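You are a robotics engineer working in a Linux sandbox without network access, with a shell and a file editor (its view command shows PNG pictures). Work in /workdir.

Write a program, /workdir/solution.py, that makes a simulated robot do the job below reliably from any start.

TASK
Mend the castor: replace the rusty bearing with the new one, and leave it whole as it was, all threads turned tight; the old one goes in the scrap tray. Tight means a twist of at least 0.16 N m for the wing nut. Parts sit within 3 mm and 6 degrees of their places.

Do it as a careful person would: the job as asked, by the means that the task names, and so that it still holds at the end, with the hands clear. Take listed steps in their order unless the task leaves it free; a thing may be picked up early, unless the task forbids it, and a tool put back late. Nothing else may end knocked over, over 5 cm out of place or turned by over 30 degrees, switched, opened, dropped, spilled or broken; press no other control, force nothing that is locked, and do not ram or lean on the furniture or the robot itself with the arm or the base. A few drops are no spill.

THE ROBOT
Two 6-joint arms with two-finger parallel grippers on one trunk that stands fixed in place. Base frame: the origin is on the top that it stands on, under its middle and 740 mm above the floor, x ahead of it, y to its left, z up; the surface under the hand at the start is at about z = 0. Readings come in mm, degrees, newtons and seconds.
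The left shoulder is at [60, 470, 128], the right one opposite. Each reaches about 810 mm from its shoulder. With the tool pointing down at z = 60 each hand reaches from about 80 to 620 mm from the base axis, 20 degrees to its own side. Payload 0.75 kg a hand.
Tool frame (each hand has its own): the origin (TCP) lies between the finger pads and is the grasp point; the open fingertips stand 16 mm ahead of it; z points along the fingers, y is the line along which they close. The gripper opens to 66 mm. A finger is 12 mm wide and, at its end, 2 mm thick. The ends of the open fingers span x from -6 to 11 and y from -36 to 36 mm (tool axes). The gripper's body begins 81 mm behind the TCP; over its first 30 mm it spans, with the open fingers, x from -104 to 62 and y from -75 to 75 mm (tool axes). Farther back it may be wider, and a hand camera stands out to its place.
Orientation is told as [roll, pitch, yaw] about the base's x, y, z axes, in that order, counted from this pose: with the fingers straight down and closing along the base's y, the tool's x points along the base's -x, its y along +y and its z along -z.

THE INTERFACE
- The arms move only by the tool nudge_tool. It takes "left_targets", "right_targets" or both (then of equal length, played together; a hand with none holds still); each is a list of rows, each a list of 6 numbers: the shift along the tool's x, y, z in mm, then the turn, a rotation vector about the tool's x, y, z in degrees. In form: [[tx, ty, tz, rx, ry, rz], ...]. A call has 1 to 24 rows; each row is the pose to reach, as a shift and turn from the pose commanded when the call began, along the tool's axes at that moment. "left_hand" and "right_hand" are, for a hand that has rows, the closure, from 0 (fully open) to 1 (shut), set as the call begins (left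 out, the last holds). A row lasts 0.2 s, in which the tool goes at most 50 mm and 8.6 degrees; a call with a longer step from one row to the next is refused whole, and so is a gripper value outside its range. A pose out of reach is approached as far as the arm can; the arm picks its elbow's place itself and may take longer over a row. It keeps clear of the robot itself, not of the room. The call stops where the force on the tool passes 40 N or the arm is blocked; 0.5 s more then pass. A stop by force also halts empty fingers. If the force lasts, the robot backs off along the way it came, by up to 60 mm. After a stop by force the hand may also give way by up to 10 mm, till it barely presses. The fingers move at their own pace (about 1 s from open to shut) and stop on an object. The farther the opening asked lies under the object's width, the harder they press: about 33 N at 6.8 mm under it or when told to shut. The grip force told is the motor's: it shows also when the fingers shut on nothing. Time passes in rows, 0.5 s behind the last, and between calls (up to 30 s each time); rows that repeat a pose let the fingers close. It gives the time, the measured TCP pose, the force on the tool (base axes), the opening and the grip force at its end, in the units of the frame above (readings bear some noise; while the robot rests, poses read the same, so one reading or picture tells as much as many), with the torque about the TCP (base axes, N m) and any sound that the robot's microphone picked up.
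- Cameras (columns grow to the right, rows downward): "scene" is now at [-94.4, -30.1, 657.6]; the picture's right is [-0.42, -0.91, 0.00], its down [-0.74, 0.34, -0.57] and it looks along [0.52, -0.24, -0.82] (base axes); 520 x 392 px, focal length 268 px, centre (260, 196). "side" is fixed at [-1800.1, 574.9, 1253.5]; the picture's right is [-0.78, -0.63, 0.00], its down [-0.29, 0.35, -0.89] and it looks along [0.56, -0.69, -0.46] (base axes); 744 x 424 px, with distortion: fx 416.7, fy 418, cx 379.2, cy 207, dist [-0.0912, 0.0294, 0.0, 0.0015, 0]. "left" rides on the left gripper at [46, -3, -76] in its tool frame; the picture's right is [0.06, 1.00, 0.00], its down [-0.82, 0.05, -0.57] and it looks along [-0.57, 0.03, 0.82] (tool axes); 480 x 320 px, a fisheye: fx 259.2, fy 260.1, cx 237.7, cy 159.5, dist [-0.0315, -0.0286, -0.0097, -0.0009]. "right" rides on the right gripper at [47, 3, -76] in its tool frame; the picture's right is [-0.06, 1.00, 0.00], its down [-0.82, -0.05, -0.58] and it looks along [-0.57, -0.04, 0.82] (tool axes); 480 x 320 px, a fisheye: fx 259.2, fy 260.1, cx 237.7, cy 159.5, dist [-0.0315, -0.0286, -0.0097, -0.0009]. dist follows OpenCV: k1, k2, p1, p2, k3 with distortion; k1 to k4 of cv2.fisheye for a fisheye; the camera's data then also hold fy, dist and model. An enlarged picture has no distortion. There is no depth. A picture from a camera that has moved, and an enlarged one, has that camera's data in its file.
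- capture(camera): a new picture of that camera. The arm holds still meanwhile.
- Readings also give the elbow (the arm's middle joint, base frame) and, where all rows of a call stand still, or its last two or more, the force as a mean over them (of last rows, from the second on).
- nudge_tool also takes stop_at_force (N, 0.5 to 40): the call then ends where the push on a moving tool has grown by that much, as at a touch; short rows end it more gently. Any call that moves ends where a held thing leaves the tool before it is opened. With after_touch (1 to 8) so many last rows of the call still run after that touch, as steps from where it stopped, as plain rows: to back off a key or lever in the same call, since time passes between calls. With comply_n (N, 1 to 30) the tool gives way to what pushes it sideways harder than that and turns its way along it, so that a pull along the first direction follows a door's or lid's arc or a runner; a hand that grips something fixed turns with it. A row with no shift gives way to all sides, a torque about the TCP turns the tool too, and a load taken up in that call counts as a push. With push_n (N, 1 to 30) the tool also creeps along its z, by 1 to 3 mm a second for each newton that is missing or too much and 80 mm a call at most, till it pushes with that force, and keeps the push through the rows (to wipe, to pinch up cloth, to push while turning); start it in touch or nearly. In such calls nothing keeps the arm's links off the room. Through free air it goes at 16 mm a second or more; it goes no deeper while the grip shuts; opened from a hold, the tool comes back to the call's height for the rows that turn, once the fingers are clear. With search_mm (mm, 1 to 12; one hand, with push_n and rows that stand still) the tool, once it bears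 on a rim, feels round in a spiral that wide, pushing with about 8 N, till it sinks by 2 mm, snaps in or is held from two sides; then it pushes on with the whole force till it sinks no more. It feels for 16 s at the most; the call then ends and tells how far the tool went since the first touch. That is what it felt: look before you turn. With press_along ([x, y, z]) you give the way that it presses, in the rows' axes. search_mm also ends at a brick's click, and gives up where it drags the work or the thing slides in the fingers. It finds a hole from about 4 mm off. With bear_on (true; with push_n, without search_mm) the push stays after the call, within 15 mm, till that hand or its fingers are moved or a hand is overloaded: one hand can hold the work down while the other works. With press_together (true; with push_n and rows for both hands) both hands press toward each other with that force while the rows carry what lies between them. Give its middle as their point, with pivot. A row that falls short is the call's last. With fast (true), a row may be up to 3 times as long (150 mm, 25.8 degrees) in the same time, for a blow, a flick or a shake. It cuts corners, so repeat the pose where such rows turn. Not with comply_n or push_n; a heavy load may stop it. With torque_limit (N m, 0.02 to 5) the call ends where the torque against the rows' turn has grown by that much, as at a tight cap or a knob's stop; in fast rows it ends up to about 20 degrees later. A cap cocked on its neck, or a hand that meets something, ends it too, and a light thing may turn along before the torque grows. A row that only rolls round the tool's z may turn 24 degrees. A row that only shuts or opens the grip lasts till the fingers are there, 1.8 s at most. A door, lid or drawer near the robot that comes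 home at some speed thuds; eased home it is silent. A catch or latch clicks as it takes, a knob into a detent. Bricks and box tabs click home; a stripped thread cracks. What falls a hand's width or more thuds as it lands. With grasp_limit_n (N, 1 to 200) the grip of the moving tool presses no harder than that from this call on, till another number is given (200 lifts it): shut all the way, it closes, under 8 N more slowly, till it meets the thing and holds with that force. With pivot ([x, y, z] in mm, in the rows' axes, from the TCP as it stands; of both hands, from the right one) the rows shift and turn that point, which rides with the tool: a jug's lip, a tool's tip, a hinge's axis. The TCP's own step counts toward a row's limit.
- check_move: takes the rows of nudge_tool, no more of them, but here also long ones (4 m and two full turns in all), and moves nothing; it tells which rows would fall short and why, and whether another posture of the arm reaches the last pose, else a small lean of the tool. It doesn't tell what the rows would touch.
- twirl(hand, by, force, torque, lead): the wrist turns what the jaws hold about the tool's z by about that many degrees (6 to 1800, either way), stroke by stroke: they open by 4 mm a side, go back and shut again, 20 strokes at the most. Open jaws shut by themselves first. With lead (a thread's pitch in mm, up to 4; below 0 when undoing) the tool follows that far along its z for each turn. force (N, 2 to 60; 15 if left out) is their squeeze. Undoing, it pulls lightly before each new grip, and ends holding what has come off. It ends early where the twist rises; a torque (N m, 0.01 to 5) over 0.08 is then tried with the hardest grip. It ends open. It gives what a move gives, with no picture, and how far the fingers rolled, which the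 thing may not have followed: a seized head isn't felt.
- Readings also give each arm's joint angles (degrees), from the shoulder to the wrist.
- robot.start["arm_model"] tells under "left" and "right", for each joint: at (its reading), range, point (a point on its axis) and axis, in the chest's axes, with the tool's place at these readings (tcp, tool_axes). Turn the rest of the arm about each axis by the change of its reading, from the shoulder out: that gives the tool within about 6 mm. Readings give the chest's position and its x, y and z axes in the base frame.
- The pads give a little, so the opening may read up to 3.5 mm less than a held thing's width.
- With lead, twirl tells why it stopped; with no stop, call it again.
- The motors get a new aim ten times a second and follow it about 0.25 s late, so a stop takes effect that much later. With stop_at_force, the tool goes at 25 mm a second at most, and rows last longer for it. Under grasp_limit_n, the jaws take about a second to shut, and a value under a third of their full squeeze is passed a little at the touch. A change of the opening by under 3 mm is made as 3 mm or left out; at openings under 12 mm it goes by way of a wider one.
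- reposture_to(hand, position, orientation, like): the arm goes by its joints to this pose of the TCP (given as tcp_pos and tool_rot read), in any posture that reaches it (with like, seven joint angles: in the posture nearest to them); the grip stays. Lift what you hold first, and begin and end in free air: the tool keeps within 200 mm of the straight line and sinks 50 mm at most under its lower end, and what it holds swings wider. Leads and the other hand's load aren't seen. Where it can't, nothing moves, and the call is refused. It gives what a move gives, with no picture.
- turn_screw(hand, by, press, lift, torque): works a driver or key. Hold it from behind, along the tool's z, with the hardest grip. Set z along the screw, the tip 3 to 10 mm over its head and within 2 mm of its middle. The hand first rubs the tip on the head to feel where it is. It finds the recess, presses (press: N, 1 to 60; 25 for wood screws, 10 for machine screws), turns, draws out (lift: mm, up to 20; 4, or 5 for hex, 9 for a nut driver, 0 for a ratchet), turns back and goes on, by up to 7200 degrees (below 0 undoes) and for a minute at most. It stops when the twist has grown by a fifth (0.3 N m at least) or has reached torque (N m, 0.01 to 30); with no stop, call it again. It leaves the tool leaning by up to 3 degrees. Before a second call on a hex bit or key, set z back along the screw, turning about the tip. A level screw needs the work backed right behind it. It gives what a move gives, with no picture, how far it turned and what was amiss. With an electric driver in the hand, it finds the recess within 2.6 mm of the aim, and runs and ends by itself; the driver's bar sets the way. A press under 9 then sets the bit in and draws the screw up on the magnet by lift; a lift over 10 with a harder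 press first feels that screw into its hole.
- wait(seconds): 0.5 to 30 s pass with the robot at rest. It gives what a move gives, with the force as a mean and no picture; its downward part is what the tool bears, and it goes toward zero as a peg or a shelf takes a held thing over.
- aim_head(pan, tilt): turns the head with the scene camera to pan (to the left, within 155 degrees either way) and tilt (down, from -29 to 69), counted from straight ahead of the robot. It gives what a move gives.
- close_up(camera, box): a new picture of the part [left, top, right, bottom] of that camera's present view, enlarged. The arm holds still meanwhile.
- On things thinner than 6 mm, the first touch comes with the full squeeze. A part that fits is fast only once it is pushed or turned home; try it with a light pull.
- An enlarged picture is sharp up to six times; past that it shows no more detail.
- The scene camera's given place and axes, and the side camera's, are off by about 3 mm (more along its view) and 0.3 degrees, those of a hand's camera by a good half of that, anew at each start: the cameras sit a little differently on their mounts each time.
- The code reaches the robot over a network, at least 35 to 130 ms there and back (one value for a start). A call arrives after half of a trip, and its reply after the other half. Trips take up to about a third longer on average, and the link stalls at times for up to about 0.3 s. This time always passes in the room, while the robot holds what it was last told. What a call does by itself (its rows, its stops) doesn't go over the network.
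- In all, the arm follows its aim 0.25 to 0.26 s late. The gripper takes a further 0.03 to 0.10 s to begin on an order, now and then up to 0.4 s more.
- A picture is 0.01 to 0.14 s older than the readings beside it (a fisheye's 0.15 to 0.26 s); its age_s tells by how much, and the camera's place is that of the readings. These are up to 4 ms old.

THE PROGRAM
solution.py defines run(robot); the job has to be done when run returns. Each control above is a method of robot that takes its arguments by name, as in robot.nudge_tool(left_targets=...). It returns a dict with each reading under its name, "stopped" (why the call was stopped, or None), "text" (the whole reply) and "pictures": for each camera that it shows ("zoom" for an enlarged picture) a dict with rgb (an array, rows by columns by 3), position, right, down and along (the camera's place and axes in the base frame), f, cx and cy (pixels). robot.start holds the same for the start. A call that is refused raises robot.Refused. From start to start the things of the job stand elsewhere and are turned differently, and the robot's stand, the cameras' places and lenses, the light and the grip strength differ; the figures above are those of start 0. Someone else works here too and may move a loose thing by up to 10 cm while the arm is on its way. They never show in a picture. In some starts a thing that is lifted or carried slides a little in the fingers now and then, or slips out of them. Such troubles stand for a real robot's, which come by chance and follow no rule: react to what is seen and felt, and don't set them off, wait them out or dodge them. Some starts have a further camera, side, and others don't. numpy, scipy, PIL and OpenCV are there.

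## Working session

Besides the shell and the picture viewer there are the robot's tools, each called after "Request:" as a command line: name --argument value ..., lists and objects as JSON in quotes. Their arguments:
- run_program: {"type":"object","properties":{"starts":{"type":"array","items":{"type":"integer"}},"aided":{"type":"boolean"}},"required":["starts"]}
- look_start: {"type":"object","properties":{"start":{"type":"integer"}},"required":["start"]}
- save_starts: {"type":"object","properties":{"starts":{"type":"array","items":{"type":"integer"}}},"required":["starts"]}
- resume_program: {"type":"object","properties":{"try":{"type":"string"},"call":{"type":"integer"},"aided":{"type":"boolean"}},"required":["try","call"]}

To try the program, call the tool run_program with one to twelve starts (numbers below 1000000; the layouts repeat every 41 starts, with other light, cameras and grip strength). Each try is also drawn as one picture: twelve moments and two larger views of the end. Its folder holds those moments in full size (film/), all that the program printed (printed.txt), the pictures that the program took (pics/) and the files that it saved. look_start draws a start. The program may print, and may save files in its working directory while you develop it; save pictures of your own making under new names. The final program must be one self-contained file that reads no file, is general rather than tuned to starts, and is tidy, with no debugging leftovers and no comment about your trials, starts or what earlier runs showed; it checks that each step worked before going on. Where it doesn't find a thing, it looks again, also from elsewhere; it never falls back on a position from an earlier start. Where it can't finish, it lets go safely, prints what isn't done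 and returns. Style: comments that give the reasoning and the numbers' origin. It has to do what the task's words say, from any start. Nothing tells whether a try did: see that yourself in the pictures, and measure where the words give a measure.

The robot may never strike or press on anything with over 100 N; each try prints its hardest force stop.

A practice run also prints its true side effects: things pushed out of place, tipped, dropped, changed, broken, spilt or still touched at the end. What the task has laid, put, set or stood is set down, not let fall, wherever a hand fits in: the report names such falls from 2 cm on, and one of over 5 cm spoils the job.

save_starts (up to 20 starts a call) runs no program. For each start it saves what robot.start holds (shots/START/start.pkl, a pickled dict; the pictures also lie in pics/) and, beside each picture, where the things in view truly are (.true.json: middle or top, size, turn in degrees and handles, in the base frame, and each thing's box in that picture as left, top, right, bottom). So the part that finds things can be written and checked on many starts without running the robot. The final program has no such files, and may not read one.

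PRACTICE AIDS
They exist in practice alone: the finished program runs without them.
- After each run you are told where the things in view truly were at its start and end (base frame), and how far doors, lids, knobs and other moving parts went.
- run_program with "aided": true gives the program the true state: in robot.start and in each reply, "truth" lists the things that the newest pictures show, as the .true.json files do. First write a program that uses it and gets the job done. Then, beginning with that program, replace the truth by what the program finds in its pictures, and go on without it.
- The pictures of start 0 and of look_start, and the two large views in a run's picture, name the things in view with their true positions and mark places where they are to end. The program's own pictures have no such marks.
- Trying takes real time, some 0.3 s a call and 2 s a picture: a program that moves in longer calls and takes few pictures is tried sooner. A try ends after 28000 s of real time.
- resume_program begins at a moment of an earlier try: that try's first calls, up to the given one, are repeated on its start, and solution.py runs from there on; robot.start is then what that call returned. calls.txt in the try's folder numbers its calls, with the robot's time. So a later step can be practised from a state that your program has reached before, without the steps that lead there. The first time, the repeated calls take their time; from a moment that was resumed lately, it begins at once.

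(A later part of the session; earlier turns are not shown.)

```bash
cd /workdir; ls; ls runs | tail -5; wc -l src/*.py; cat src/a_core.py
```

```text
dev
mont.py
pics
runs
shots
solution.py
src
start0
t1.py
025_start31
026_start30
026_start31
027_start13
028_start13
  364 src/a_core.py
  110 src/b_parts.py
  298 src/c_arm.py
  143 src/d_room.py
  248 src/e_find.py
  515 src/f_job.py
 1678 total
"""Mends the castor: takes it apart down to the rusty bearing, scraps that, and builds it up anew.

The head's camera tells where things lie. The arms' readings are millimetres and degrees off, so
each grip and each threading is guided by the hand's own camera: the parts' outlines are fitted
to the picture's edges, and the readings are corrected by the result. Units: mm, degrees, N.
"""
import itertools

import cv2
import numpy as np
from scipy import ndimage
from scipy.spatial.transform import Rotation

UP = np.array([0.0, 0.0, 1.0])
FLAT = np.array([1.0, 1.0, 0.0])
LEVEL = np.eye(3)
DOWN = np.diag([-1.0, 1.0, -1.0])  # the tool's axes at roll = pitch = yaw = 0
norm = np.linalg.norm


class Mishap(Exception):
    """A step went otherwise than planned: look again, and try anew."""


class Impasse(Exception):
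    """The job can't be finished."""


def unit(v):
    return np.asarray(v, float) / np.maximum(norm(v, axis=-1, keepdims=True), 1e-12)


def rot(x=0.0, y=0.0, z=0.0):
    """The matrix of a rotation vector in degrees."""
    return Rotation.from_rotvec([x, y, z], degrees=True).as_matrix()


def rotvec(R):
    return Rotation.from_matrix(R).as_rotvec(degrees=True)


def bearing_of(v):
    """The compass angle of a vector about the vertical, in degrees."""
    return np.degrees(np.arctan2(v[1], v[0]))


def toward(angle):
    return rot(z=angle)[:, 0]


def circle(radius, count=12):
    return radius * np.array([toward(360 * i / count) for i in range(count)])


def wrap(angle, period=360.0):
    return (angle + period / 2) % period - period / 2


def tilt_of(axis):
    return np.degrees(np.arccos(np.clip(axis[2], -1, 1)))


def righting(axis):
    """The shortest rotation that makes a unit vector vertical."""
    return rot(*unit(np.cross(axis, UP)) * tilt_of(axis))


def tool_axes(heading, lean, spin=0.0):
    """Fingers down, their tips leaning toward `heading`; with no spin they close square to it."""
    return rot(z=heading) @ rot(y=-lean) @ DOWN @ rot(z=spin)


# ---------------------------------------------------------------------------------------------
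# Pictures, and shapes fitted to their edges
# ---------------------------------------------------------------------------------------------

class View:
    """A picture with its camera, pinhole or fisheye."""

    def __init__(self, picture, camera, mat_hue):
        self.rgb, self.camera, self.mat_hue = np.asarray(picture["rgb"]), camera, mat_hue
        self.size = np.array(self.rgb.shape[1::-1])
        self.p = np.array(picture["position"], float)
        u, _, vt = np.linalg.svd(np.array([picture[k] for k in ("right", "down", "along")]).T)
        self.R = u @ vt
        self.f = np.array([picture["f"], picture.get("fy", picture["f"])], float)
        self.c = np.array([picture["cx"], picture["cy"]]) - 0.5  # array indices are pixel centres
        self.dist = picture["dist"] if picture.get("model") == "fisheye" else None
        self.blockers = []  # shapes in the way, with their poses in the camera's frame
        self.gradients = {}

    def stretch(self, angle):
        return 1 + sum(k * angle ** (2 * i + 2) for i, k in enumerate(self.dist))

    def project(self, points):
        q = (np.asarray(points, float) - self.p) @ self.R
        if self.dist is None:
            return q[..., :2] / np.maximum(q[..., 2:], 1e-3) * self.f + self.c
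        # The fisheye's polynomial holds to 1.2 rad, which lies beyond the picture's corners.
        angle = np.minimum(np.arctan2(norm(q[..., :2], axis=-1, keepdims=True), q[..., 2:]), 1.2)
        return unit(q[..., :2]) * angle * self.stretch(angle) * self.f + self.c

    def ray(self, pixels):
        m = (np.asarray(pixels, float) - self.c) / self.f
        radius = norm(m, axis=-1, keepdims=True)
        angle = np.arctan(radius)
        if self.dist is not None:
            for _ in range(12):
                angle = np.minimum(radius / self.stretch(angle), 1.2)
        return np.concatenate([unit(m) * np.sin(angle), np.cos(angle)], -1) @ self.R.T

    def on_plane(self, pixels, z):
        ray = self.ray(pixels)
        return self.p + ray * (z - self.p[2]) / np.minimum(ray[..., 2:], -1e-3)

    def block(self, shape, p, R):
        self.blockers.append((shape, self.R.T @ (p - self.p), self.R.T @ R))

    def shows(self, points):
        pixels, sight = self.project(points), (points - self.p) @ self.R
        seen = ((pixels > 3) & (pixels < self.size - 4)).all(-1)
        for shape, p, R in self.blockers:
            # Only the stretch of each line of sight that passes the shape needs to be followed.
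            near = unit(sight[seen]) * np.minimum(norm(sight[seen], axis=1, keepdims=True), norm(p) + 35)
            seen[seen] = ~shape.hides((near - p) @ R, -R.T @ p)
        return seen

    def colour(self, points):
        """Red and blue against green, in logarithms and counted from the mat's, and log brightness.

        The first two are a hue that stays the same in shadow and under any colour cast.
        """
        image = np.log(cv2.GaussianBlur(self.rgb.astype(np.float32), (0, 0), 1.0) + 6)
        red, green, blue = np.moveaxis(sample(image, np.atleast_3d(self.project(points).T).T), -1, 0)
        colour = np.stack([red - green, blue - green, (red + green + blue) / 3], -1)
        return colour.reshape(np.shape(points)) - [*self.mat_hue, 0]

    def edge_strength(self, pixels, normals, offsets, blur):
        """For each edge point, how much of an edge along it there is at each offset across it."""
        if blur not in self.gradients:
            # The root evens out the contrast between dark and bright parts.
            image = np.sqrt(self.rgb.astype(np.float32) / 255 + 0.02)
            image = cv2.GaussianBlur(image, (0, 0), blur)
            self.gradients[blur] = [cv2.Sobel(image, -1, dx, 1 - dx, ksize=1) * blur / 2
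                                    for dx in (1, 0)]
        nx, ny = normals[:, None, :1], normals[:, None, 1:]
        across = pixels[:, None] + normals[:, None] * np.asarray(offsets)[:, None]
        along = np.concatenate([ny, -nx], -1) * 1.5 * blur
        gx, gy = (sum(sample(g, across + k * along) for k in (-1, 0, 1)) / 3
                  for g in self.gradients[blur])
        return np.maximum(norm(gx * nx + gy * ny, axis=2) - 1.5 * norm(gx * ny - gy * nx, axis=2), 0)


def sample(image, pixels):
    pixels = np.asarray(pixels, np.float32)
    return cv2.remap(image, pixels[..., 0], pixels[..., 1], cv2.INTER_LINEAR)


class Turned:
    """A solid of revolution about z; its outline runs anticlockwise in (radius, height)."""
    CELL = 0.2  # mm, of the raster that tells inside from outside
    STEP = 1.6  # mm between edge points

    def __init__(self, outline):
        self.outline = np.array(outline, float)
        self.floor = self.outline[:, 1].min() - 1
        corners = (self.outline - [0, self.floor]) / self.CELL
        corners[corners[:, 0] == 0, 0] = -10
        raster = np.zeros(corners.max(0)[::-1].astype(int) + 5, np.uint8)
        cv2.fillPoly(raster, [np.round(corners * 16).astype(np.int32)], 1, shift=4)
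        # Shrunk by a cell, so that a solid doesn't hide its own visible edges.
        self.raster = cv2.erode(raster, np.ones((3, 3), np.uint8)).astype(bool)

    def section(self, radius, height):
        rows, columns = self.raster.shape
        return self.raster[np.clip(np.round((height - self.floor) / self.CELL), 0, rows - 1).astype(int),
                           np.minimum(np.round(radius / self.CELL), columns - 1).astype(int)]

    def holds(self, points):
        return self.section(np.hypot(points[..., 0], points[..., 1]), points[..., 2])

    def edges(self, eye):
        """Points, tangents and weights of the contours and sharp rims that face the eye."""
        sides = np.roll(self.outline, -1, 0) - self.outline
        normals = unit(sides[:, ::-1] * [1, -1])
        eye_radius, eye_angle = max(np.hypot(*eye[:2]), 1e-6), np.arctan2(eye[1], eye[0])
        for i, (r, z) in enumerate(self.outline):
            if r > 0:
                t = np.linspace(0, 2 * np.pi, int(2 * np.pi * r / self.STEP), endpoint=False)
                before, after = (n[0] * (eye_radius * np.cos(t) - r) + n[1] * (eye[2] - z) > 0
                                 for n in (normals[i - 1], normals[i]))
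                contour = (before != after) & (sides[i - 1] @ normals[i] > 0)
                keep = contour | (before & after & (normals[i - 1] @ normals[i] < 0.8))
                t = t[keep] + eye_angle
                # A rim between two visible faces is fainter and less sure than a contour.
                yield (np.c_[r * np.cos(t), r * np.sin(t), np.full(len(t), z)],
                       np.c_[-np.sin(t), np.cos(t), 0 * t], np.where(contour[keep], 1, 0.5))
            count = int(norm(sides[i]) / self.STEP + 0.5)
            if normals[i, 0] > 1e-3 and count:
                cosine = (r - normals[i, 1] * (eye[2] - z) / normals[i, 0]) / eye_radius
                line = self.outline[i] + np.outer((np.arange(count) + 0.5) / count, sides[i])
                for sign in (1, -1) if abs(cosine) < 1 else ():
                    plane = np.array([toward(np.degrees(eye_angle + sign * np.arccos(cosine))), UP])
                    yield line @ plane, np.tile(unit(sides[i]) @ plane, (count, 1)), np.ones(count)


class Wings(Turned):
    """Two flat wings along x with that outline and thickness."""

    def __init__(self, outline, thickness):
        super().__init__(outline)
        self.half = thickness / 2

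    def holds(self, points):
        return self.section(abs(points[..., 0]), points[..., 2]) & (abs(points[..., 1]) < self.half - 0.2)

    def edges(self, eye):
        for start, side in zip(self.outline, np.diff(self.outline, axis=0)):
            count = int(norm(side) / self.STEP + 1)
            line = start + np.outer((np.arange(count) + 0.5) / count, side)
            for plane in (np.array([[1.0, 0, 0], UP]), np.array([[-1.0, 0, 0], UP])):
                for y in (-self.half, self.half):
                    yield (line @ plane + [0, y, 0], np.tile(unit(side) @ plane, (count, 1)),
                           np.full(count, 0.7))


class Box:
    """A block between two corners, perhaps with another one as a hollow in it."""

    def __init__(self, low, high, hollow=None):
        self.low, self.high, self.hollow = np.array(low, float), np.array(high, float), hollow

    def holds(self, points, skin=0.3):
        inside = ((points > self.low + skin) & (points < self.high - skin)).all(-1)
        return inside & ~self.hollow.holds(points, -skin) if self.hollow else inside

    def edges(self, eye):
        """The level edges, short of the corners, which may be rounded."""
        for axis, across in ((0, 1), (1, 0)):
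            along = np.arange(self.low[axis] + 7, self.high[axis] - 7, 4.0)
            for side, level in itertools.product((self.low, self.high), repeat=2):
                points = np.outer(along, LEVEL[axis]) + side[across] * LEVEL[across] + level[2] * UP
                yield points, np.tile(LEVEL[axis], (len(along), 1)), np.ones(len(along))
        if self.hollow:
            yield from self.hollow.edges(eye)


class Shape:
    """Solids, each with its offset from the shape's origin."""
    STRIDES = np.r_[np.arange(0.5, 10, 0.5), np.arange(10, 120, 1.2)]  # mm along a line of sight

    def __init__(self, solids=(), placed=()):
        self.solids = [(solid, np.zeros(3)) for solid in solids] + list(placed)

    def hides(self, points, eye):
        sight = points[:, None] + unit(eye - points)[:, None] * self.STRIDES[:, None]
        return np.any([solid.holds(sight - at).any(1) for solid, at in self.solids], 0)

    def edges(self, eye):
        pieces = [(points + at, tangents, weights) for solid, at in self.solids
                  for points, tangents, weights in solid.edges(eye - at)]
        points, tangents, weights = map(np.concatenate, zip(*pieces))
        seen = ~self.hides(points, eye)
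        return points[seen], tangents[seen], weights[seen]


class Fit:
    """The pose (p, R) at which a shape's edges lie best on a picture's, near a first guess.

    `play` (mm) and `turn` (degrees, about `pivot`) tell how unsure that guess is along the
    base's axes. `quality` is the share of the visible edges that the picture bears out.
    """
    # A shape in its true pose has some 0.7 to 0.9, since steel mirrors the mat and so loses
    # edges; chance gives up to about 0.45.
    GOOD, FAIR = 0.65, 0.52

    def __init__(self, view, shape, p, R, play, turn, pivot=(0, 0, 0)):
        self.view, self.shape, self.pivot = view, shape, np.array(pivot, float)
        self.p, self.R, self.moved, self.quality = np.array(p, float), R, np.zeros(6), 0.0
        self.prior = np.r_[np.broadcast_to(play, 3), np.broadcast_to(turn, 3)] + 1e-4
        spread, random = np.diag(self.prior), np.random.default_rng(0)
        for blur in (2.0, 1.4):
            if not self.linearise():
                return
            self.search(spread, blur, random)
            # What is left to find afterwards: half the first guess's spread, or some 3 pixels.
            known = np.diag(4 / self.prior ** 2) + self.J.T @ self.J / len(self.J) / 9
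            spread = np.linalg.cholesky(np.linalg.inv(known))
        for reach in (4.0, 3.0, 2.5, 2.5):
            if not self.linearise():
                return
            self.refine(reach)

    def linearise(self):
        """Project the edges; J tells how far each moves across itself per mm and degree."""
        view = self.view
        points, tangents, weights = self.shape.edges(self.R.T @ (view.p - self.p))
        points, tangents = points @ self.R.T + self.p, tangents @ self.R.T
        seen = view.shows(points)
        points, tangents, self.weights = points[seen], tangents[seen], weights[seen]
        self.pixels = view.project(points)
        self.normals = unit(view.project(points + 0.05 * tangents) - self.pixels)[:, ::-1] * [-1, 1]
        shift = np.stack([((view.project(points + 0.05 * axis) - self.pixels) * self.normals).sum(1)
                          for axis in np.eye(3)], 1) / 0.05
        self.J = np.c_[shift, np.radians(np.cross(points - self.p - self.R @ self.pivot, shift))]
        return len(points) >= 20

    def step(self, change):
        pivot = self.p + self.R @ self.pivot
        self.R = rot(*change[3:]) @ self.R
        self.p = pivot + change[:3] - self.R @ self.pivot
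        self.moved += change

    def search(self, spread, blur, random):
        """Try random poses in ever smaller clouds round the best ones."""
        reach = int(np.clip(3 * norm(self.J @ spread, axis=1).max() + 4, 6, 90))
        strength = self.view.edge_strength(self.pixels, self.normals,
                                           np.arange(-reach, reach + 0.1, 0.5), blur)
        strength /= strength + 0.015  # about the picture's grain: any clear edge counts alike
        strength -= 0.7 * ndimage.uniform_filter1d(strength, 41, axis=1, mode="nearest")  # clutter
        strength *= self.weights[:, None] / self.weights.sum()
        best = np.zeros((1, 6))
        for scale, count in ((1, 5000), (0.4, 2500), (0.2, 1500), (0.08, 1000)):
            cloud = random.normal(size=(count, 6)) @ spread.T * scale
            tried = np.vstack([best, best[random.integers(len(best), size=count)] + cloud])
            cells = np.clip(np.round((tried @ self.J.T + reach) * 2), 0, 4 * reach).astype(int)
            score = strength[np.arange(len(strength)), cells].sum(1)
            score -= 0.004 * (((self.moved + tried) / self.prior) ** 2).sum(1)
            best = tried[np.argsort(-score)[:max(3, int(60 * scale))]]
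        self.step(best[0])

    def refine(self, reach):
        """Pull each point to the nearest clear edge within `reach` pixels, by robust least squares."""
        offsets = np.arange(-reach - 0.5, reach + 0.6, 0.5)
        strength = self.view.edge_strength(self.pixels, self.normals, offsets, 1.0)
        middle = strength[:, 1:-1]
        appeal = middle / (middle + 0.02) * np.exp(-0.85 * (offsets[1:-1] / reach) ** 2)
        appeal *= (middle >= strength[:, :-2]) & (middle > strength[:, 2:])
        peak = appeal.argmax(1) + 1
        a, b, c = (strength[np.arange(len(peak)), peak + k] for k in (-1, 0, 1))
        clear = np.clip(b / 0.012 - 0.25, 0, 1) * (appeal.max(1) > 0)
        miss = np.where(clear > 0, offsets[peak] + 0.25 * (a - c) / np.minimum(a - 2 * b + c, -1e-9), 0)
        change = np.zeros(6)
        for _ in range(5):
            # Neighbouring points err alike, so all together count as 60 at most.
            w = self.weights * clear * min(1, 60 / len(miss)) / (1 + ((miss - self.J @ change) / 0.9) ** 2) ** 2
            change = np.linalg.solve(self.J.T @ (self.J * w[:, None]) + np.diag(self.prior ** -2),
                                     self.J.T @ (w * miss) - self.moved / self.prior ** 2)
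        self.step(change)
        self.borne_out = (clear > 0.3) & (abs(miss - self.J @ change) < 1.5)
        self.quality = self.weights @ self.borne_out / self.weights.sum()


def find_pose(view, shape, p, R, play, turn, pivot=(0, 0, 0)):
    """A Fit; where the first guess proves too far off, one that is begun from a wider search."""
    best = Fit(view, shape, p, R, play, turn, pivot)
    for wider in (2, 4):
        if best.quality < Fit.GOOD:
            rough = Fit(view, shape, p, R, np.multiply(play, wider), np.multiply(turn, wider ** 0.7), pivot)
            fine = Fit(view, shape, rough.p, rough.R, play, turn, pivot)
            best = fine if fine.quality > best.quality + 0.05 else best
    return best
```

```bash
cd /workdir; cat src/b_parts.py src/c_arm.py
```

```text
# ---------------------------------------------------------------------------------------------
# The hand, the castor and its parts. Sizes are the gripper's data, or read off the pictures.
# ---------------------------------------------------------------------------------------------

TIP = np.array([3.7, 0.0, 15.0])  # the middle between the fingertips, in the tool frame
OPEN = 66.0


class Fingers:
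    """The two V-shaped fingers at some opening, in the tool frame."""

    def __init__(self, gap):
        self.half = gap / 2

    @staticmethod
    def section(back):
        """So far behind the tips: half the width, and the inner and outer face beyond the gap."""
        return 5.5 + 0.38 * back, 0.1 * back - 0.7, 2 + 0.42 * back

    def holds(self, points):
        back, out = TIP[2] + 0.5 - points[..., 2], abs(points[..., 1]) - self.half
        width, inner, outer = self.section(back)
        return (back > 0) & (back < 70) & (abs(points[..., 0] - TIP[0]) < width) & (out > inner) & (out < outer)

    def edges(self, _eye):
        """The three edges of each tip that the hand's camera sees against the background."""
        lines = ((-1.2, -0.2, [9.9, 0, 0]), (-1.2, -0.2, [-11.3, 3.1, -30]), (8.7, 1.3, [3.4, 8.5, -18]))
        points, tangents = zip(*((([x, self.half + y, TIP[2]] + np.multiply(way, t)) * side, unit(way) * side)
                                 for x, y, way in lines for t in np.linspace(0.08, 0.92, 12)
                                 for side in ([1, 1, 1], [1, -1, 1])))
        return np.array(points), np.array(tangents), np.ones(len(points))

    def hull(self):
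        return np.array([[TIP[0] + x * width, side * (self.half + y), TIP[2] - back, 0]
                         for back in (0, 4, 9, 16, 25, 36, 50, 65, 80)
                         for width, *faces in [self.section(back)]
                         for x, y, side in itertools.product((-1, 0, 1), faces, (-1, 1))])


# Balls (x, y, z, radius) that outline the gripper: its rail, the bracket, the camera, the motor.
BODY = np.array([*itertools.product((-30, 0, 30), np.linspace(-75, 75, 9), (-81, -111), [0]),
                 *itertools.product((-104, -80, -55), (-25, 0, 25), (-100, -145), [0]),
                 (50, 0, -80, 18), (50, 0, -110, 18), (0, 0, -150, 40), (0, 0, -200, 40)])

# Hues as View.colour gives them. Dark plastic has the hue of steel, at a third of its brightness.
HUES = {"mat": (0, 0), "blue": (0, 0.45), "orange": (0.85, -0.55), "red": (1.3, 0), "gold": (0.42, -0.6),
        "rust": (0.72, -0.12), "grey": (0.2, 0.12)}


def hue_is(colour, name):
    """Whether that is the nearest of the known hues."""
    nearest = norm(colour[..., None, :2] - np.array(list(HUES.values())), axis=-1).argmin(-1)
    return nearest == list(HUES).index(name)


def ring(outer, height, bore=7.1, mouth=7.5):
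    return Turned([(bore, 0), (outer, 0), (outer, height), (mouth, height)])


class Part:
    """A loose part; heights count from its foot.

    seat: the foot's height on the castor; width: between the fingers; hold: the height of the
    fingertips on it, above any wider part below; squeeze: the grip, gentle on rubber and plastic.
    """

    def __init__(self, name, solids, hue, seat, width, hold, squeeze=200):
        self.name, self.solids, self.shape, self.hue = name, solids, Shape(solids), hue
        self.seat, self.width, self.hold, self.squeeze = seat, width, hold, squeeze
        self.radius, self.height = np.vstack([solid.outline for solid in solids]).max(0)
        self.middle = UP * self.height / 2
        # The nut's hub is gripped on the tool's axis, so that the wrist can roll about it.
        self.winged = len(solids) > 1
        self.pinch = TIP * [not self.winged, 1, 1]

    def turn(self, tilt, spin):
        """How unsure its attitude is; a ring looks the same however it is spun."""
        return [tilt, tilt, spin * self.winged]

    def hull(self):
        rim = np.vstack([circle(self.radius), [0, 0, 0]])
        return np.vstack([rim, rim + self.height * UP])


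OLD = Part("rusty bearing", [ring(26, 9)], "rust", seat=128, width=52, hold=2.5)
NEW = Part("new bearing", [ring(26, 9)], "gold", seat=128, width=52, hold=2.5)
RACE = Part("top race", [ring(28, 7.8)], "grey", seat=137, width=56, hold=1.5)
COVER = Part("dust cover", [Turned([(7, 0), (29, 0), (29, 6.9), (27.5, 8), (14, 12), (7.5, 11.8)])],
             "grey", seat=145, width=58, hold=2.0, squeeze=25)
SLEEVE = Part("steel sleeve", [ring(11, 30)], "grey", seat=157, width=22, hold=14.0)
BUMPER = Part("red bumper", [Turned([(12.5, 0), (25.5, 0), (27.3, 0.5), (28.5, 1.8), (29, 3.5), (29, 18.5),
                                     (28.5, 20.2), (27.3, 21.5), (25.5, 22), (16, 22), (12.2, 19.8)])],
              "red", seat=157, width=58, hold=8.0, squeeze=15)
WASHER = Part("thick washer", [ring(18, 6, mouth=7.1)], "grey", seat=187, width=35, hold=0.0)
NUT = Part("wing nut", [Turned([(6.5, 0), (11.7, 0), (10, 14.5), (6.5, 14.5)]),
                        Wings([(11, 3), (20.5, 7.3), (22, 9), (25.3, 21.3), (23.3, 24), (17, 24), (10, 14.5)], 4.6)],
           "grey", seat=193.3, width=22, hold=4.0, squeeze=20)
KEPT = [RACE, COVER, SLEEVE, BUMPER, WASHER, NUT]  # in the order of the leaflet, from the bearing up

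STEM_TOP = 212.3
THREAD_END = 204.2  # the nut's foot, where it leaves the thread
PITCH = 1.75  # M12
STEM = Turned([(0, 120), (24.5, 120), (24.3, 128), (5.95, 128), (5.95, 209.6), (4.9, STEM_TOP), (0, STEM_TOP)])
# The castor's frame has its origin on the table under the stem, and its x toward the wheel.
PLATE = Box((-54, -53, 0), (114, 53, 9))
FRAME = [Box((0, -34, 0), (68, 34, 35)), Box((-16, -17, 0), (84, 17, 110)),  # chocks, wheel
         Box((-26, -26, 0), (26, 26, 121)), Box((20, -31, 0), (52, 31, 100))]  # the fork's head, its legs
TRAY = Box((-55, -65, 0), (55, 65, 28), Box((-52, -62, 4), (52, 62, 28)))


# ---------------------------------------------------------------------------------------------
# The arms
# ---------------------------------------------------------------------------------------------

class Link:
    """Calls the robot and remembers the newest value of every reading."""

    def __init__(self, robot):
        self.robot, self.state, self.mat_hues = robot, dict(robot.start), {}

    def __call__(self, control, **arguments):
        try:
            reply = getattr(self.robot, control)(**arguments)
        except self.robot.Refused as refusal:
            raise Mishap(f"{control} was refused: {refusal}") from None
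        self.state.update(reply)
        return reply

    def picture(self, camera, box=None):
        if box is None:
            picture = self("capture", camera=camera)["pictures"][camera]
        else:
            picture = self("close_up", camera=camera, box=[float(b) for b in box])["pictures"]["zoom"]
        return View(picture, camera, self.mat_hues.get(camera, np.zeros(2)))

    def learn_hue(self, view, points):
        """Most of these points are on the mat: that gives its hue as this camera sees it."""
        view.mat_hue = view.mat_hue + np.median(view.colour(points[view.shows(points)]), 0)[:2]
        self.mat_hues[view.camera] = view.mat_hue


class Chain:
    """An arm's kinematics, from the model that the robot gives of itself."""
    JOINTS = [0, 1, 3, 4, 5, 6]  # the third of the seven readings belongs to no joint

    def __init__(self, model, chest, chest_axes):
        frame = np.array(chest_axes, float).T
        self.rest = np.array(model["at"], float)[self.JOINTS]
        self.range = np.array(model["range"], float)[self.JOINTS]
        self.points = np.array(model["point"], float)[self.JOINTS] @ frame.T + chest
        self.axes = unit(np.array(model["axis"], float)[self.JOINTS] @ frame.T)
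        self.p = frame @ model["tcp"] + chest
        u, _, vt = np.linalg.svd(frame @ np.array(model["tool_axes"]).T)
        self.R = u @ vt
        self.shoulder, elbow, wrist = self.points[[1, 2, 4]]
        self.length, self.hand = norm(elbow - self.shoulder) + norm(wrist - elbow), norm(self.p - wrist)

    def links(self, q):
        """The TCP's place and axes, and a point on each joint with its axis."""
        R, t, points, axes = LEVEL, np.zeros(3), [], []
        turns = Rotation.from_rotvec(self.axes * (q - self.rest)[:, None], degrees=True).as_matrix()
        for turn, point, axis in zip(turns, self.points, self.axes):
            points.append(R @ point + t)
            axes.append(R @ axis)
            R, t = R @ turn, t + R @ (point - turn @ point)
        return R @ self.p + t, R @ self.R, np.array(points), np.array(axes)

    def forward(self, q):
        """The TCP's place and axes, and their change per degree of each joint."""
        p, R, points, axes = self.links(q)
        return p, R, np.vstack([np.radians(np.cross(axes, p - points)).T, axes.T])

    def inverse(self, p, R, q=None):
        if q is None:
            q = self.rest.copy()
            q[0] += self.axes[0, 2] * wrap(bearing_of(p - self.hand * R[:, 2] - self.shoulder))
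            q[5] += rotvec(R @ self.forward(q)[1].T) @ self.forward(q)[2][3:, 5]
        for _ in range(30):
            at, axes, J = self.forward(q)
            step = np.linalg.solve(J.T @ J + 1e-4 * np.eye(6), J.T @ np.r_[p - at, rotvec(R @ axes.T)])
            q = q + step * min(1, 15 / max(abs(step).max(), 1e-9))
            if abs(step).max() < 0.01:
                break
        return q

    def slack(self, p, R):
        """How much farther the wrist could be from the shoulder, in mm."""
        return self.length - norm(p - self.hand * R[:, 2] - self.shoulder)


class Arm:
    """Moves one arm. Its poses are true ones: the readings, corrected by what its camera saw."""
    PLAY = np.array([0.25, 0.58, 0.30, 0.2, 0.08, 0.2])  # degrees that friction keeps each joint behind
    NEAR = (115, 0, 365, 250)  # the part of the hand's picture that holds the fingertips and the work

    def __init__(self, link, side):
        self.link, self.side, state = link, side, link.state
        self.chain = Chain(state["arm_model"][side], np.array(state["chest position"]), state["chest axes"])
        self.lag = np.zeros(6)
        self.shift, self.skew = np.zeros(3), LEVEL  # from the pose as read to the true one
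        self.errors = []  # poses, each with the shift and skew that were seen there
        self.mount = None  # from the camera's given place to its true one, in the tool frame
        self.part, self.grasp = None, None  # what is held, and its pose in the tool frame

    def reading(self, name):
        return np.array(self.link.state[f"{self.side}_{name}"], float)

    def read_pose(self):
        turn = Rotation.from_euler("xyz", self.reading("tool_rot"), degrees=True)
        return self.reading("tcp_pos"), turn.as_matrix() @ DOWN

    def pose(self):
        p, R = self.read_pose()
        return p + self.shift, self.skew @ R

    def tip(self):
        p, R = self.pose()
        return p + R @ TIP

    def gap(self):
        return float(self.reading("finger_gap"))

    def load(self):
        """The pose of the part that is held."""
        p, R = self.pose()
        return p + R @ self.grasp[0], R @ self.grasp[1]

    def set_load(self, place, axes):
        p, R = self.pose()
        self.grasp = R.T @ (place - p), R.T @ axes

    def pose_for_load(self, place, heading):
        """The tool's pose that has the held part upright with its foot at this place."""
        R = tool_axes(heading, 0)
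        R = righting(R @ self.grasp[1][:, 2]) @ R
        return place - R @ self.grasp[0], R

    def joints(self):
        """The joint angles, which are read to 0.1 degree, refined by the finer reading of the pose."""
        q = self.reading("joint angles")[Chain.JOINTS]
        (p, R), (at, axes, J) = self.read_pose(), self.chain.forward(q)
        sure = 1 / np.repeat([0.15, 0.06], 3)
        A, miss = J * sure[:, None], sure * np.r_[p - at, rotvec(R @ axes.T)]
        return q + np.clip(np.linalg.solve(A.T @ A + np.eye(6) / 0.04 ** 2, A.T @ miss), -0.1, 0.1)

    def slack(self, p, R):
        return self.chain.slack(p - self.shift, self.skew.T @ R)

    def joints_for(self, p, R, slack=10):
        """The joint angles for a pose, or None if it isn't within easy reach."""
        if self.slack(p, R) < slack:
            return None
        q = self.chain.inverse(p - self.shift, self.skew.T @ R)
        within = ((q > self.chain.range[:, 0] + 3) & (q < self.chain.range[:, 1] - 3)).all()
        # Rolled farther than this, the gripper's bracket would come against the forearm.
        return q if within and abs(q[5]) < 112 and norm(self.chain.forward(q)[0] + self.shift - p) < 1 else None

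    def heading(self, p):
        """The way that the arm points when it reaches for p."""
        return bearing_of(p - self.chain.shoulder)

    def nudge(self, rows, gap=None, **options):
        if gap is not None:
            options[f"{self.side}_hand"] = float(np.clip(1 - gap / OPEN, 0, 1))
        stopped = self.link("nudge_tool", **{f"{self.side}_targets": rows}, **options)["stopped"]
        if self.part and (self.gap() < self.part.width - 9 or "left the tool" in (stopped or "")):
            name, self.part, self.lag = self.part.name, None, np.zeros(6)
            raise Mishap(f"the {name} has left the fingers")
        if stopped:
            self.lag = np.zeros(6)
            if "torque_limit" not in options:
                raise Mishap(stopped)
        return stopped

    def drive(self, path, rest=0, **options):
        """Play a list of joint angles, one a row, each led by the play of its joints."""
        path, rows = [self.joints()] + list(path), []
        p0, R0, _ = self.chain.forward(path[0] + self.lag)
        for i in range(1, len(path)):
            trend = path[min(i + 2, len(path) - 1)] - path[max(min(i - 1, len(path) - 4), 0)]
            self.lag += (np.sign(trend) * self.PLAY - self.lag) * np.clip((abs(trend) - 0.03) / 0.05, 0, 1)
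            p, R, _ = self.chain.forward(path[i] + self.lag)
            rows.append(np.r_[R0.T @ (p - p0), rotvec(R0.T @ R)].tolist())
        self.nudge(rows + rows[-1:] * rest, **options)
        self.lag = np.clip(path[-1] + self.lag - self.joints(), -self.PLAY, self.PLAY)

    @staticmethod
    def easing(distance, angle, speed):
        """Row by row, the share of a move that starts and ends softly (250 mm/s^2, 30 degrees/s)."""
        seconds = max(1.5 * distance / speed, 1.5 * angle / 30, np.sqrt(6 * distance / 250))
        count = max(int(np.ceil(seconds / 0.2)), 1)
        t = np.arange(1, count + 1) / count
        return t * t * (3 - 2 * t)

    def play(self, path, rest=0, **options):
        """Like drive, in as many calls as it takes."""
        for start in range(0, len(path), 22):
            self.drive(path[start:start + 22], rest * (start + 22 >= len(path)), **options)

    def swing(self, goal, **options):
        """Go to these joint angles, each joint at a steady share of its way."""
        q = self.joints()
        poses = [self.chain.forward(q + (goal - q) * t) for t in np.linspace(0, 1, 7)]
        distance = 6 * max(norm(a[0] - b[0]) for a, b in zip(poses, poses[1:]))
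        angle = 6 * max(norm(rotvec(a[1].T @ b[1])) for a, b in zip(poses, poses[1:]))
        self.play([q + (goal - q) * t for t in self.easing(distance, angle, 190)], **options)

    def line(self, p, R=None, speed=80, **options):
        """Go in a straight line."""
        (p0, R0), path = self.pose(), [self.joints()]
        at, axes, _ = self.chain.forward(path[0])
        turn = rotvec((R0 if R is None else R) @ R0.T)
        for t in self.easing(norm(p - p0), norm(turn), speed):
            step = at + (p - p0) * t, rot(*turn * t) @ axes
            if self.chain.slack(*step) < min(1, self.chain.slack(at, axes)):
                raise Mishap("a straight move would lead out of reach")
            path.append(self.chain.inverse(*step, path[-1]))
        self.play(path[1:], **options)

    def trim(self, p, R, **options):
        """Make up a small miss, if possible without the shoulder's joints, which move in jerks."""
        q, (p0, R0) = self.joints(), self.pose()
        J, miss = self.chain.forward(q)[2], np.r_[p - p0, rotvec(R @ R0.T)]
        sure = 1 / np.array([0.3, 0.3, 0.5, 0.8, 0.8, 0.8])  # mm and degrees that matter alike
        choices = []
        for free, price in (([2, 3, 4, 5], 0), ([0, 2, 3, 4, 5], 1), ([1, 2, 3, 4, 5], 5), (range(6), 6)):
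            A, step = J[:, free] * sure[:, None], np.zeros(6)
            step[list(free)] = np.linalg.solve(A.T @ A + np.eye(len(free)), A.T @ (sure * miss))
            choices.append((norm(sure * (J @ step - miss)) ** 2 + price, step))
        step = min(choices, key=lambda choice: choice[0])[1]
        self.drive([q + step * t for t in (0.3, 0.7, 1)], **options)

    def reach(self, p, R, within=1.0, tries=4, **options):
        """Go to a pose and make up for what the soft joints fall short."""
        for _ in range(tries):
            p0, R0 = self.pose()
            angle = norm(rotvec(R @ R0.T))
            if norm(p - p0) < within and angle < 2:
                break
            (self.trim if norm(p - p0) < 10 and angle < 3 else self.line)(p, R, **options)

    def roll(self, angle, rise=0.0, pace=22.5, **options):
        """Turn about the tool's z, clockwise from above, by `pace` degrees a row."""
        count = max(int(np.ceil(abs(angle) / pace)), 1)
        return self.nudge([[0, 0, -rise * i / count, 0, 0, angle * i / count] for i in range(1, count + 1)],
                          **options)

    def press(self, force, rows=8):
        """Creep straight down till the hand presses with this force, or back till it does no more."""
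        self.nudge([[0.0] * 6] * rows, push_n=force, press_along=(-self.read_pose()[1][2]).tolist())

    def open(self, gap=OPEN):
        self.part = None
        self.nudge([[0.0] * 6], gap)

    def take(self, part, place, axes):
        """Shut the fingers on a part in that pose; their gap tells whether they have got it."""
        self.nudge([[0.0] * 6], 0, grasp_limit_n=part.squeeze)
        # The pads give by up to 3.5 mm, and rubber a little more.
        if not -4.5 < self.gap() - part.width < 2.5:
            raise Mishap(f"the fingers are {self.gap():.0f} mm apart on the {part.name}")
        self.part = part
        self.set_load(place, axes)

    def look(self, box=NEAR):
        """A picture from the hand, with the camera's true place and the fingers marked as in the way."""
        view = self.link.picture(self.side, box)
        p, R = self.read_pose()
        view.p = p + self.shift + self.skew @ (view.p - p + R @ self.mount)
        view.R = self.skew @ view.R
        view.block(Shape([Fingers(self.gap())]), *self.pose())
        if self.part:
            self.check_load(view)
        return view

    def check_load(self, view):
        """See how the held part really sits, since it may slide and tip in the fingers."""
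        part = self.part
        fit = find_pose(view, part.shape, *self.load(), 2, part.turn(3, 3), (part.hold + 3) * UP)
        if fit.quality > Fit.FAIR:
            self.set_load(fit.p, fit.R)
        view.load_seen = fit.quality > Fit.FAIR
        view.block(part.shape, *self.load())

    def calibrate(self):
        """Find how the camera really sits on the hand, from where it sees the fingertips."""
        view, (p, R) = self.link.picture(self.side, self.NEAR), self.read_pose()
        fit = Fit(view, Fingers(self.gap()), p, R, 2.5, 0)
        if fit.quality > 0.8:
            self.mount = R.T @ (p - fit.p)
            # The upper third of the picture lies between the fingertips and the foot of the arm.
            pixels = np.array(list(itertools.product(*np.linspace((9, 9), view.size * [0.98, 0.35], 30).T)))
            self.link.learn_hue(view, view.p + 300 * view.ray(pixels))

    def correct(self, view, fit, place):
        """What was fitted is known to stand upright at `place`: blame the difference on the readings."""
        (p, R), back = self.pose(), righting(fit.R[:, 2])
        self.shift, self.skew = self.shift + place + back @ (p - fit.p) - p, back @ self.skew
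        view.p, view.R = place + back @ (view.p - fit.p), back @ view.R
        self.errors = [error for error in self.errors if norm(error[0] - p) > 25] + [(p, R, self.shift, self.skew)]

    def recall(self, p, R):
        """Expect the readings to err at this pose as they did at the most similar one."""
        if self.errors:
            self.shift, self.skew = min(self.errors, key=lambda error: norm(error[0] - p)
                                        + norm(rotvec(error[1].T @ R)))[2:]
```

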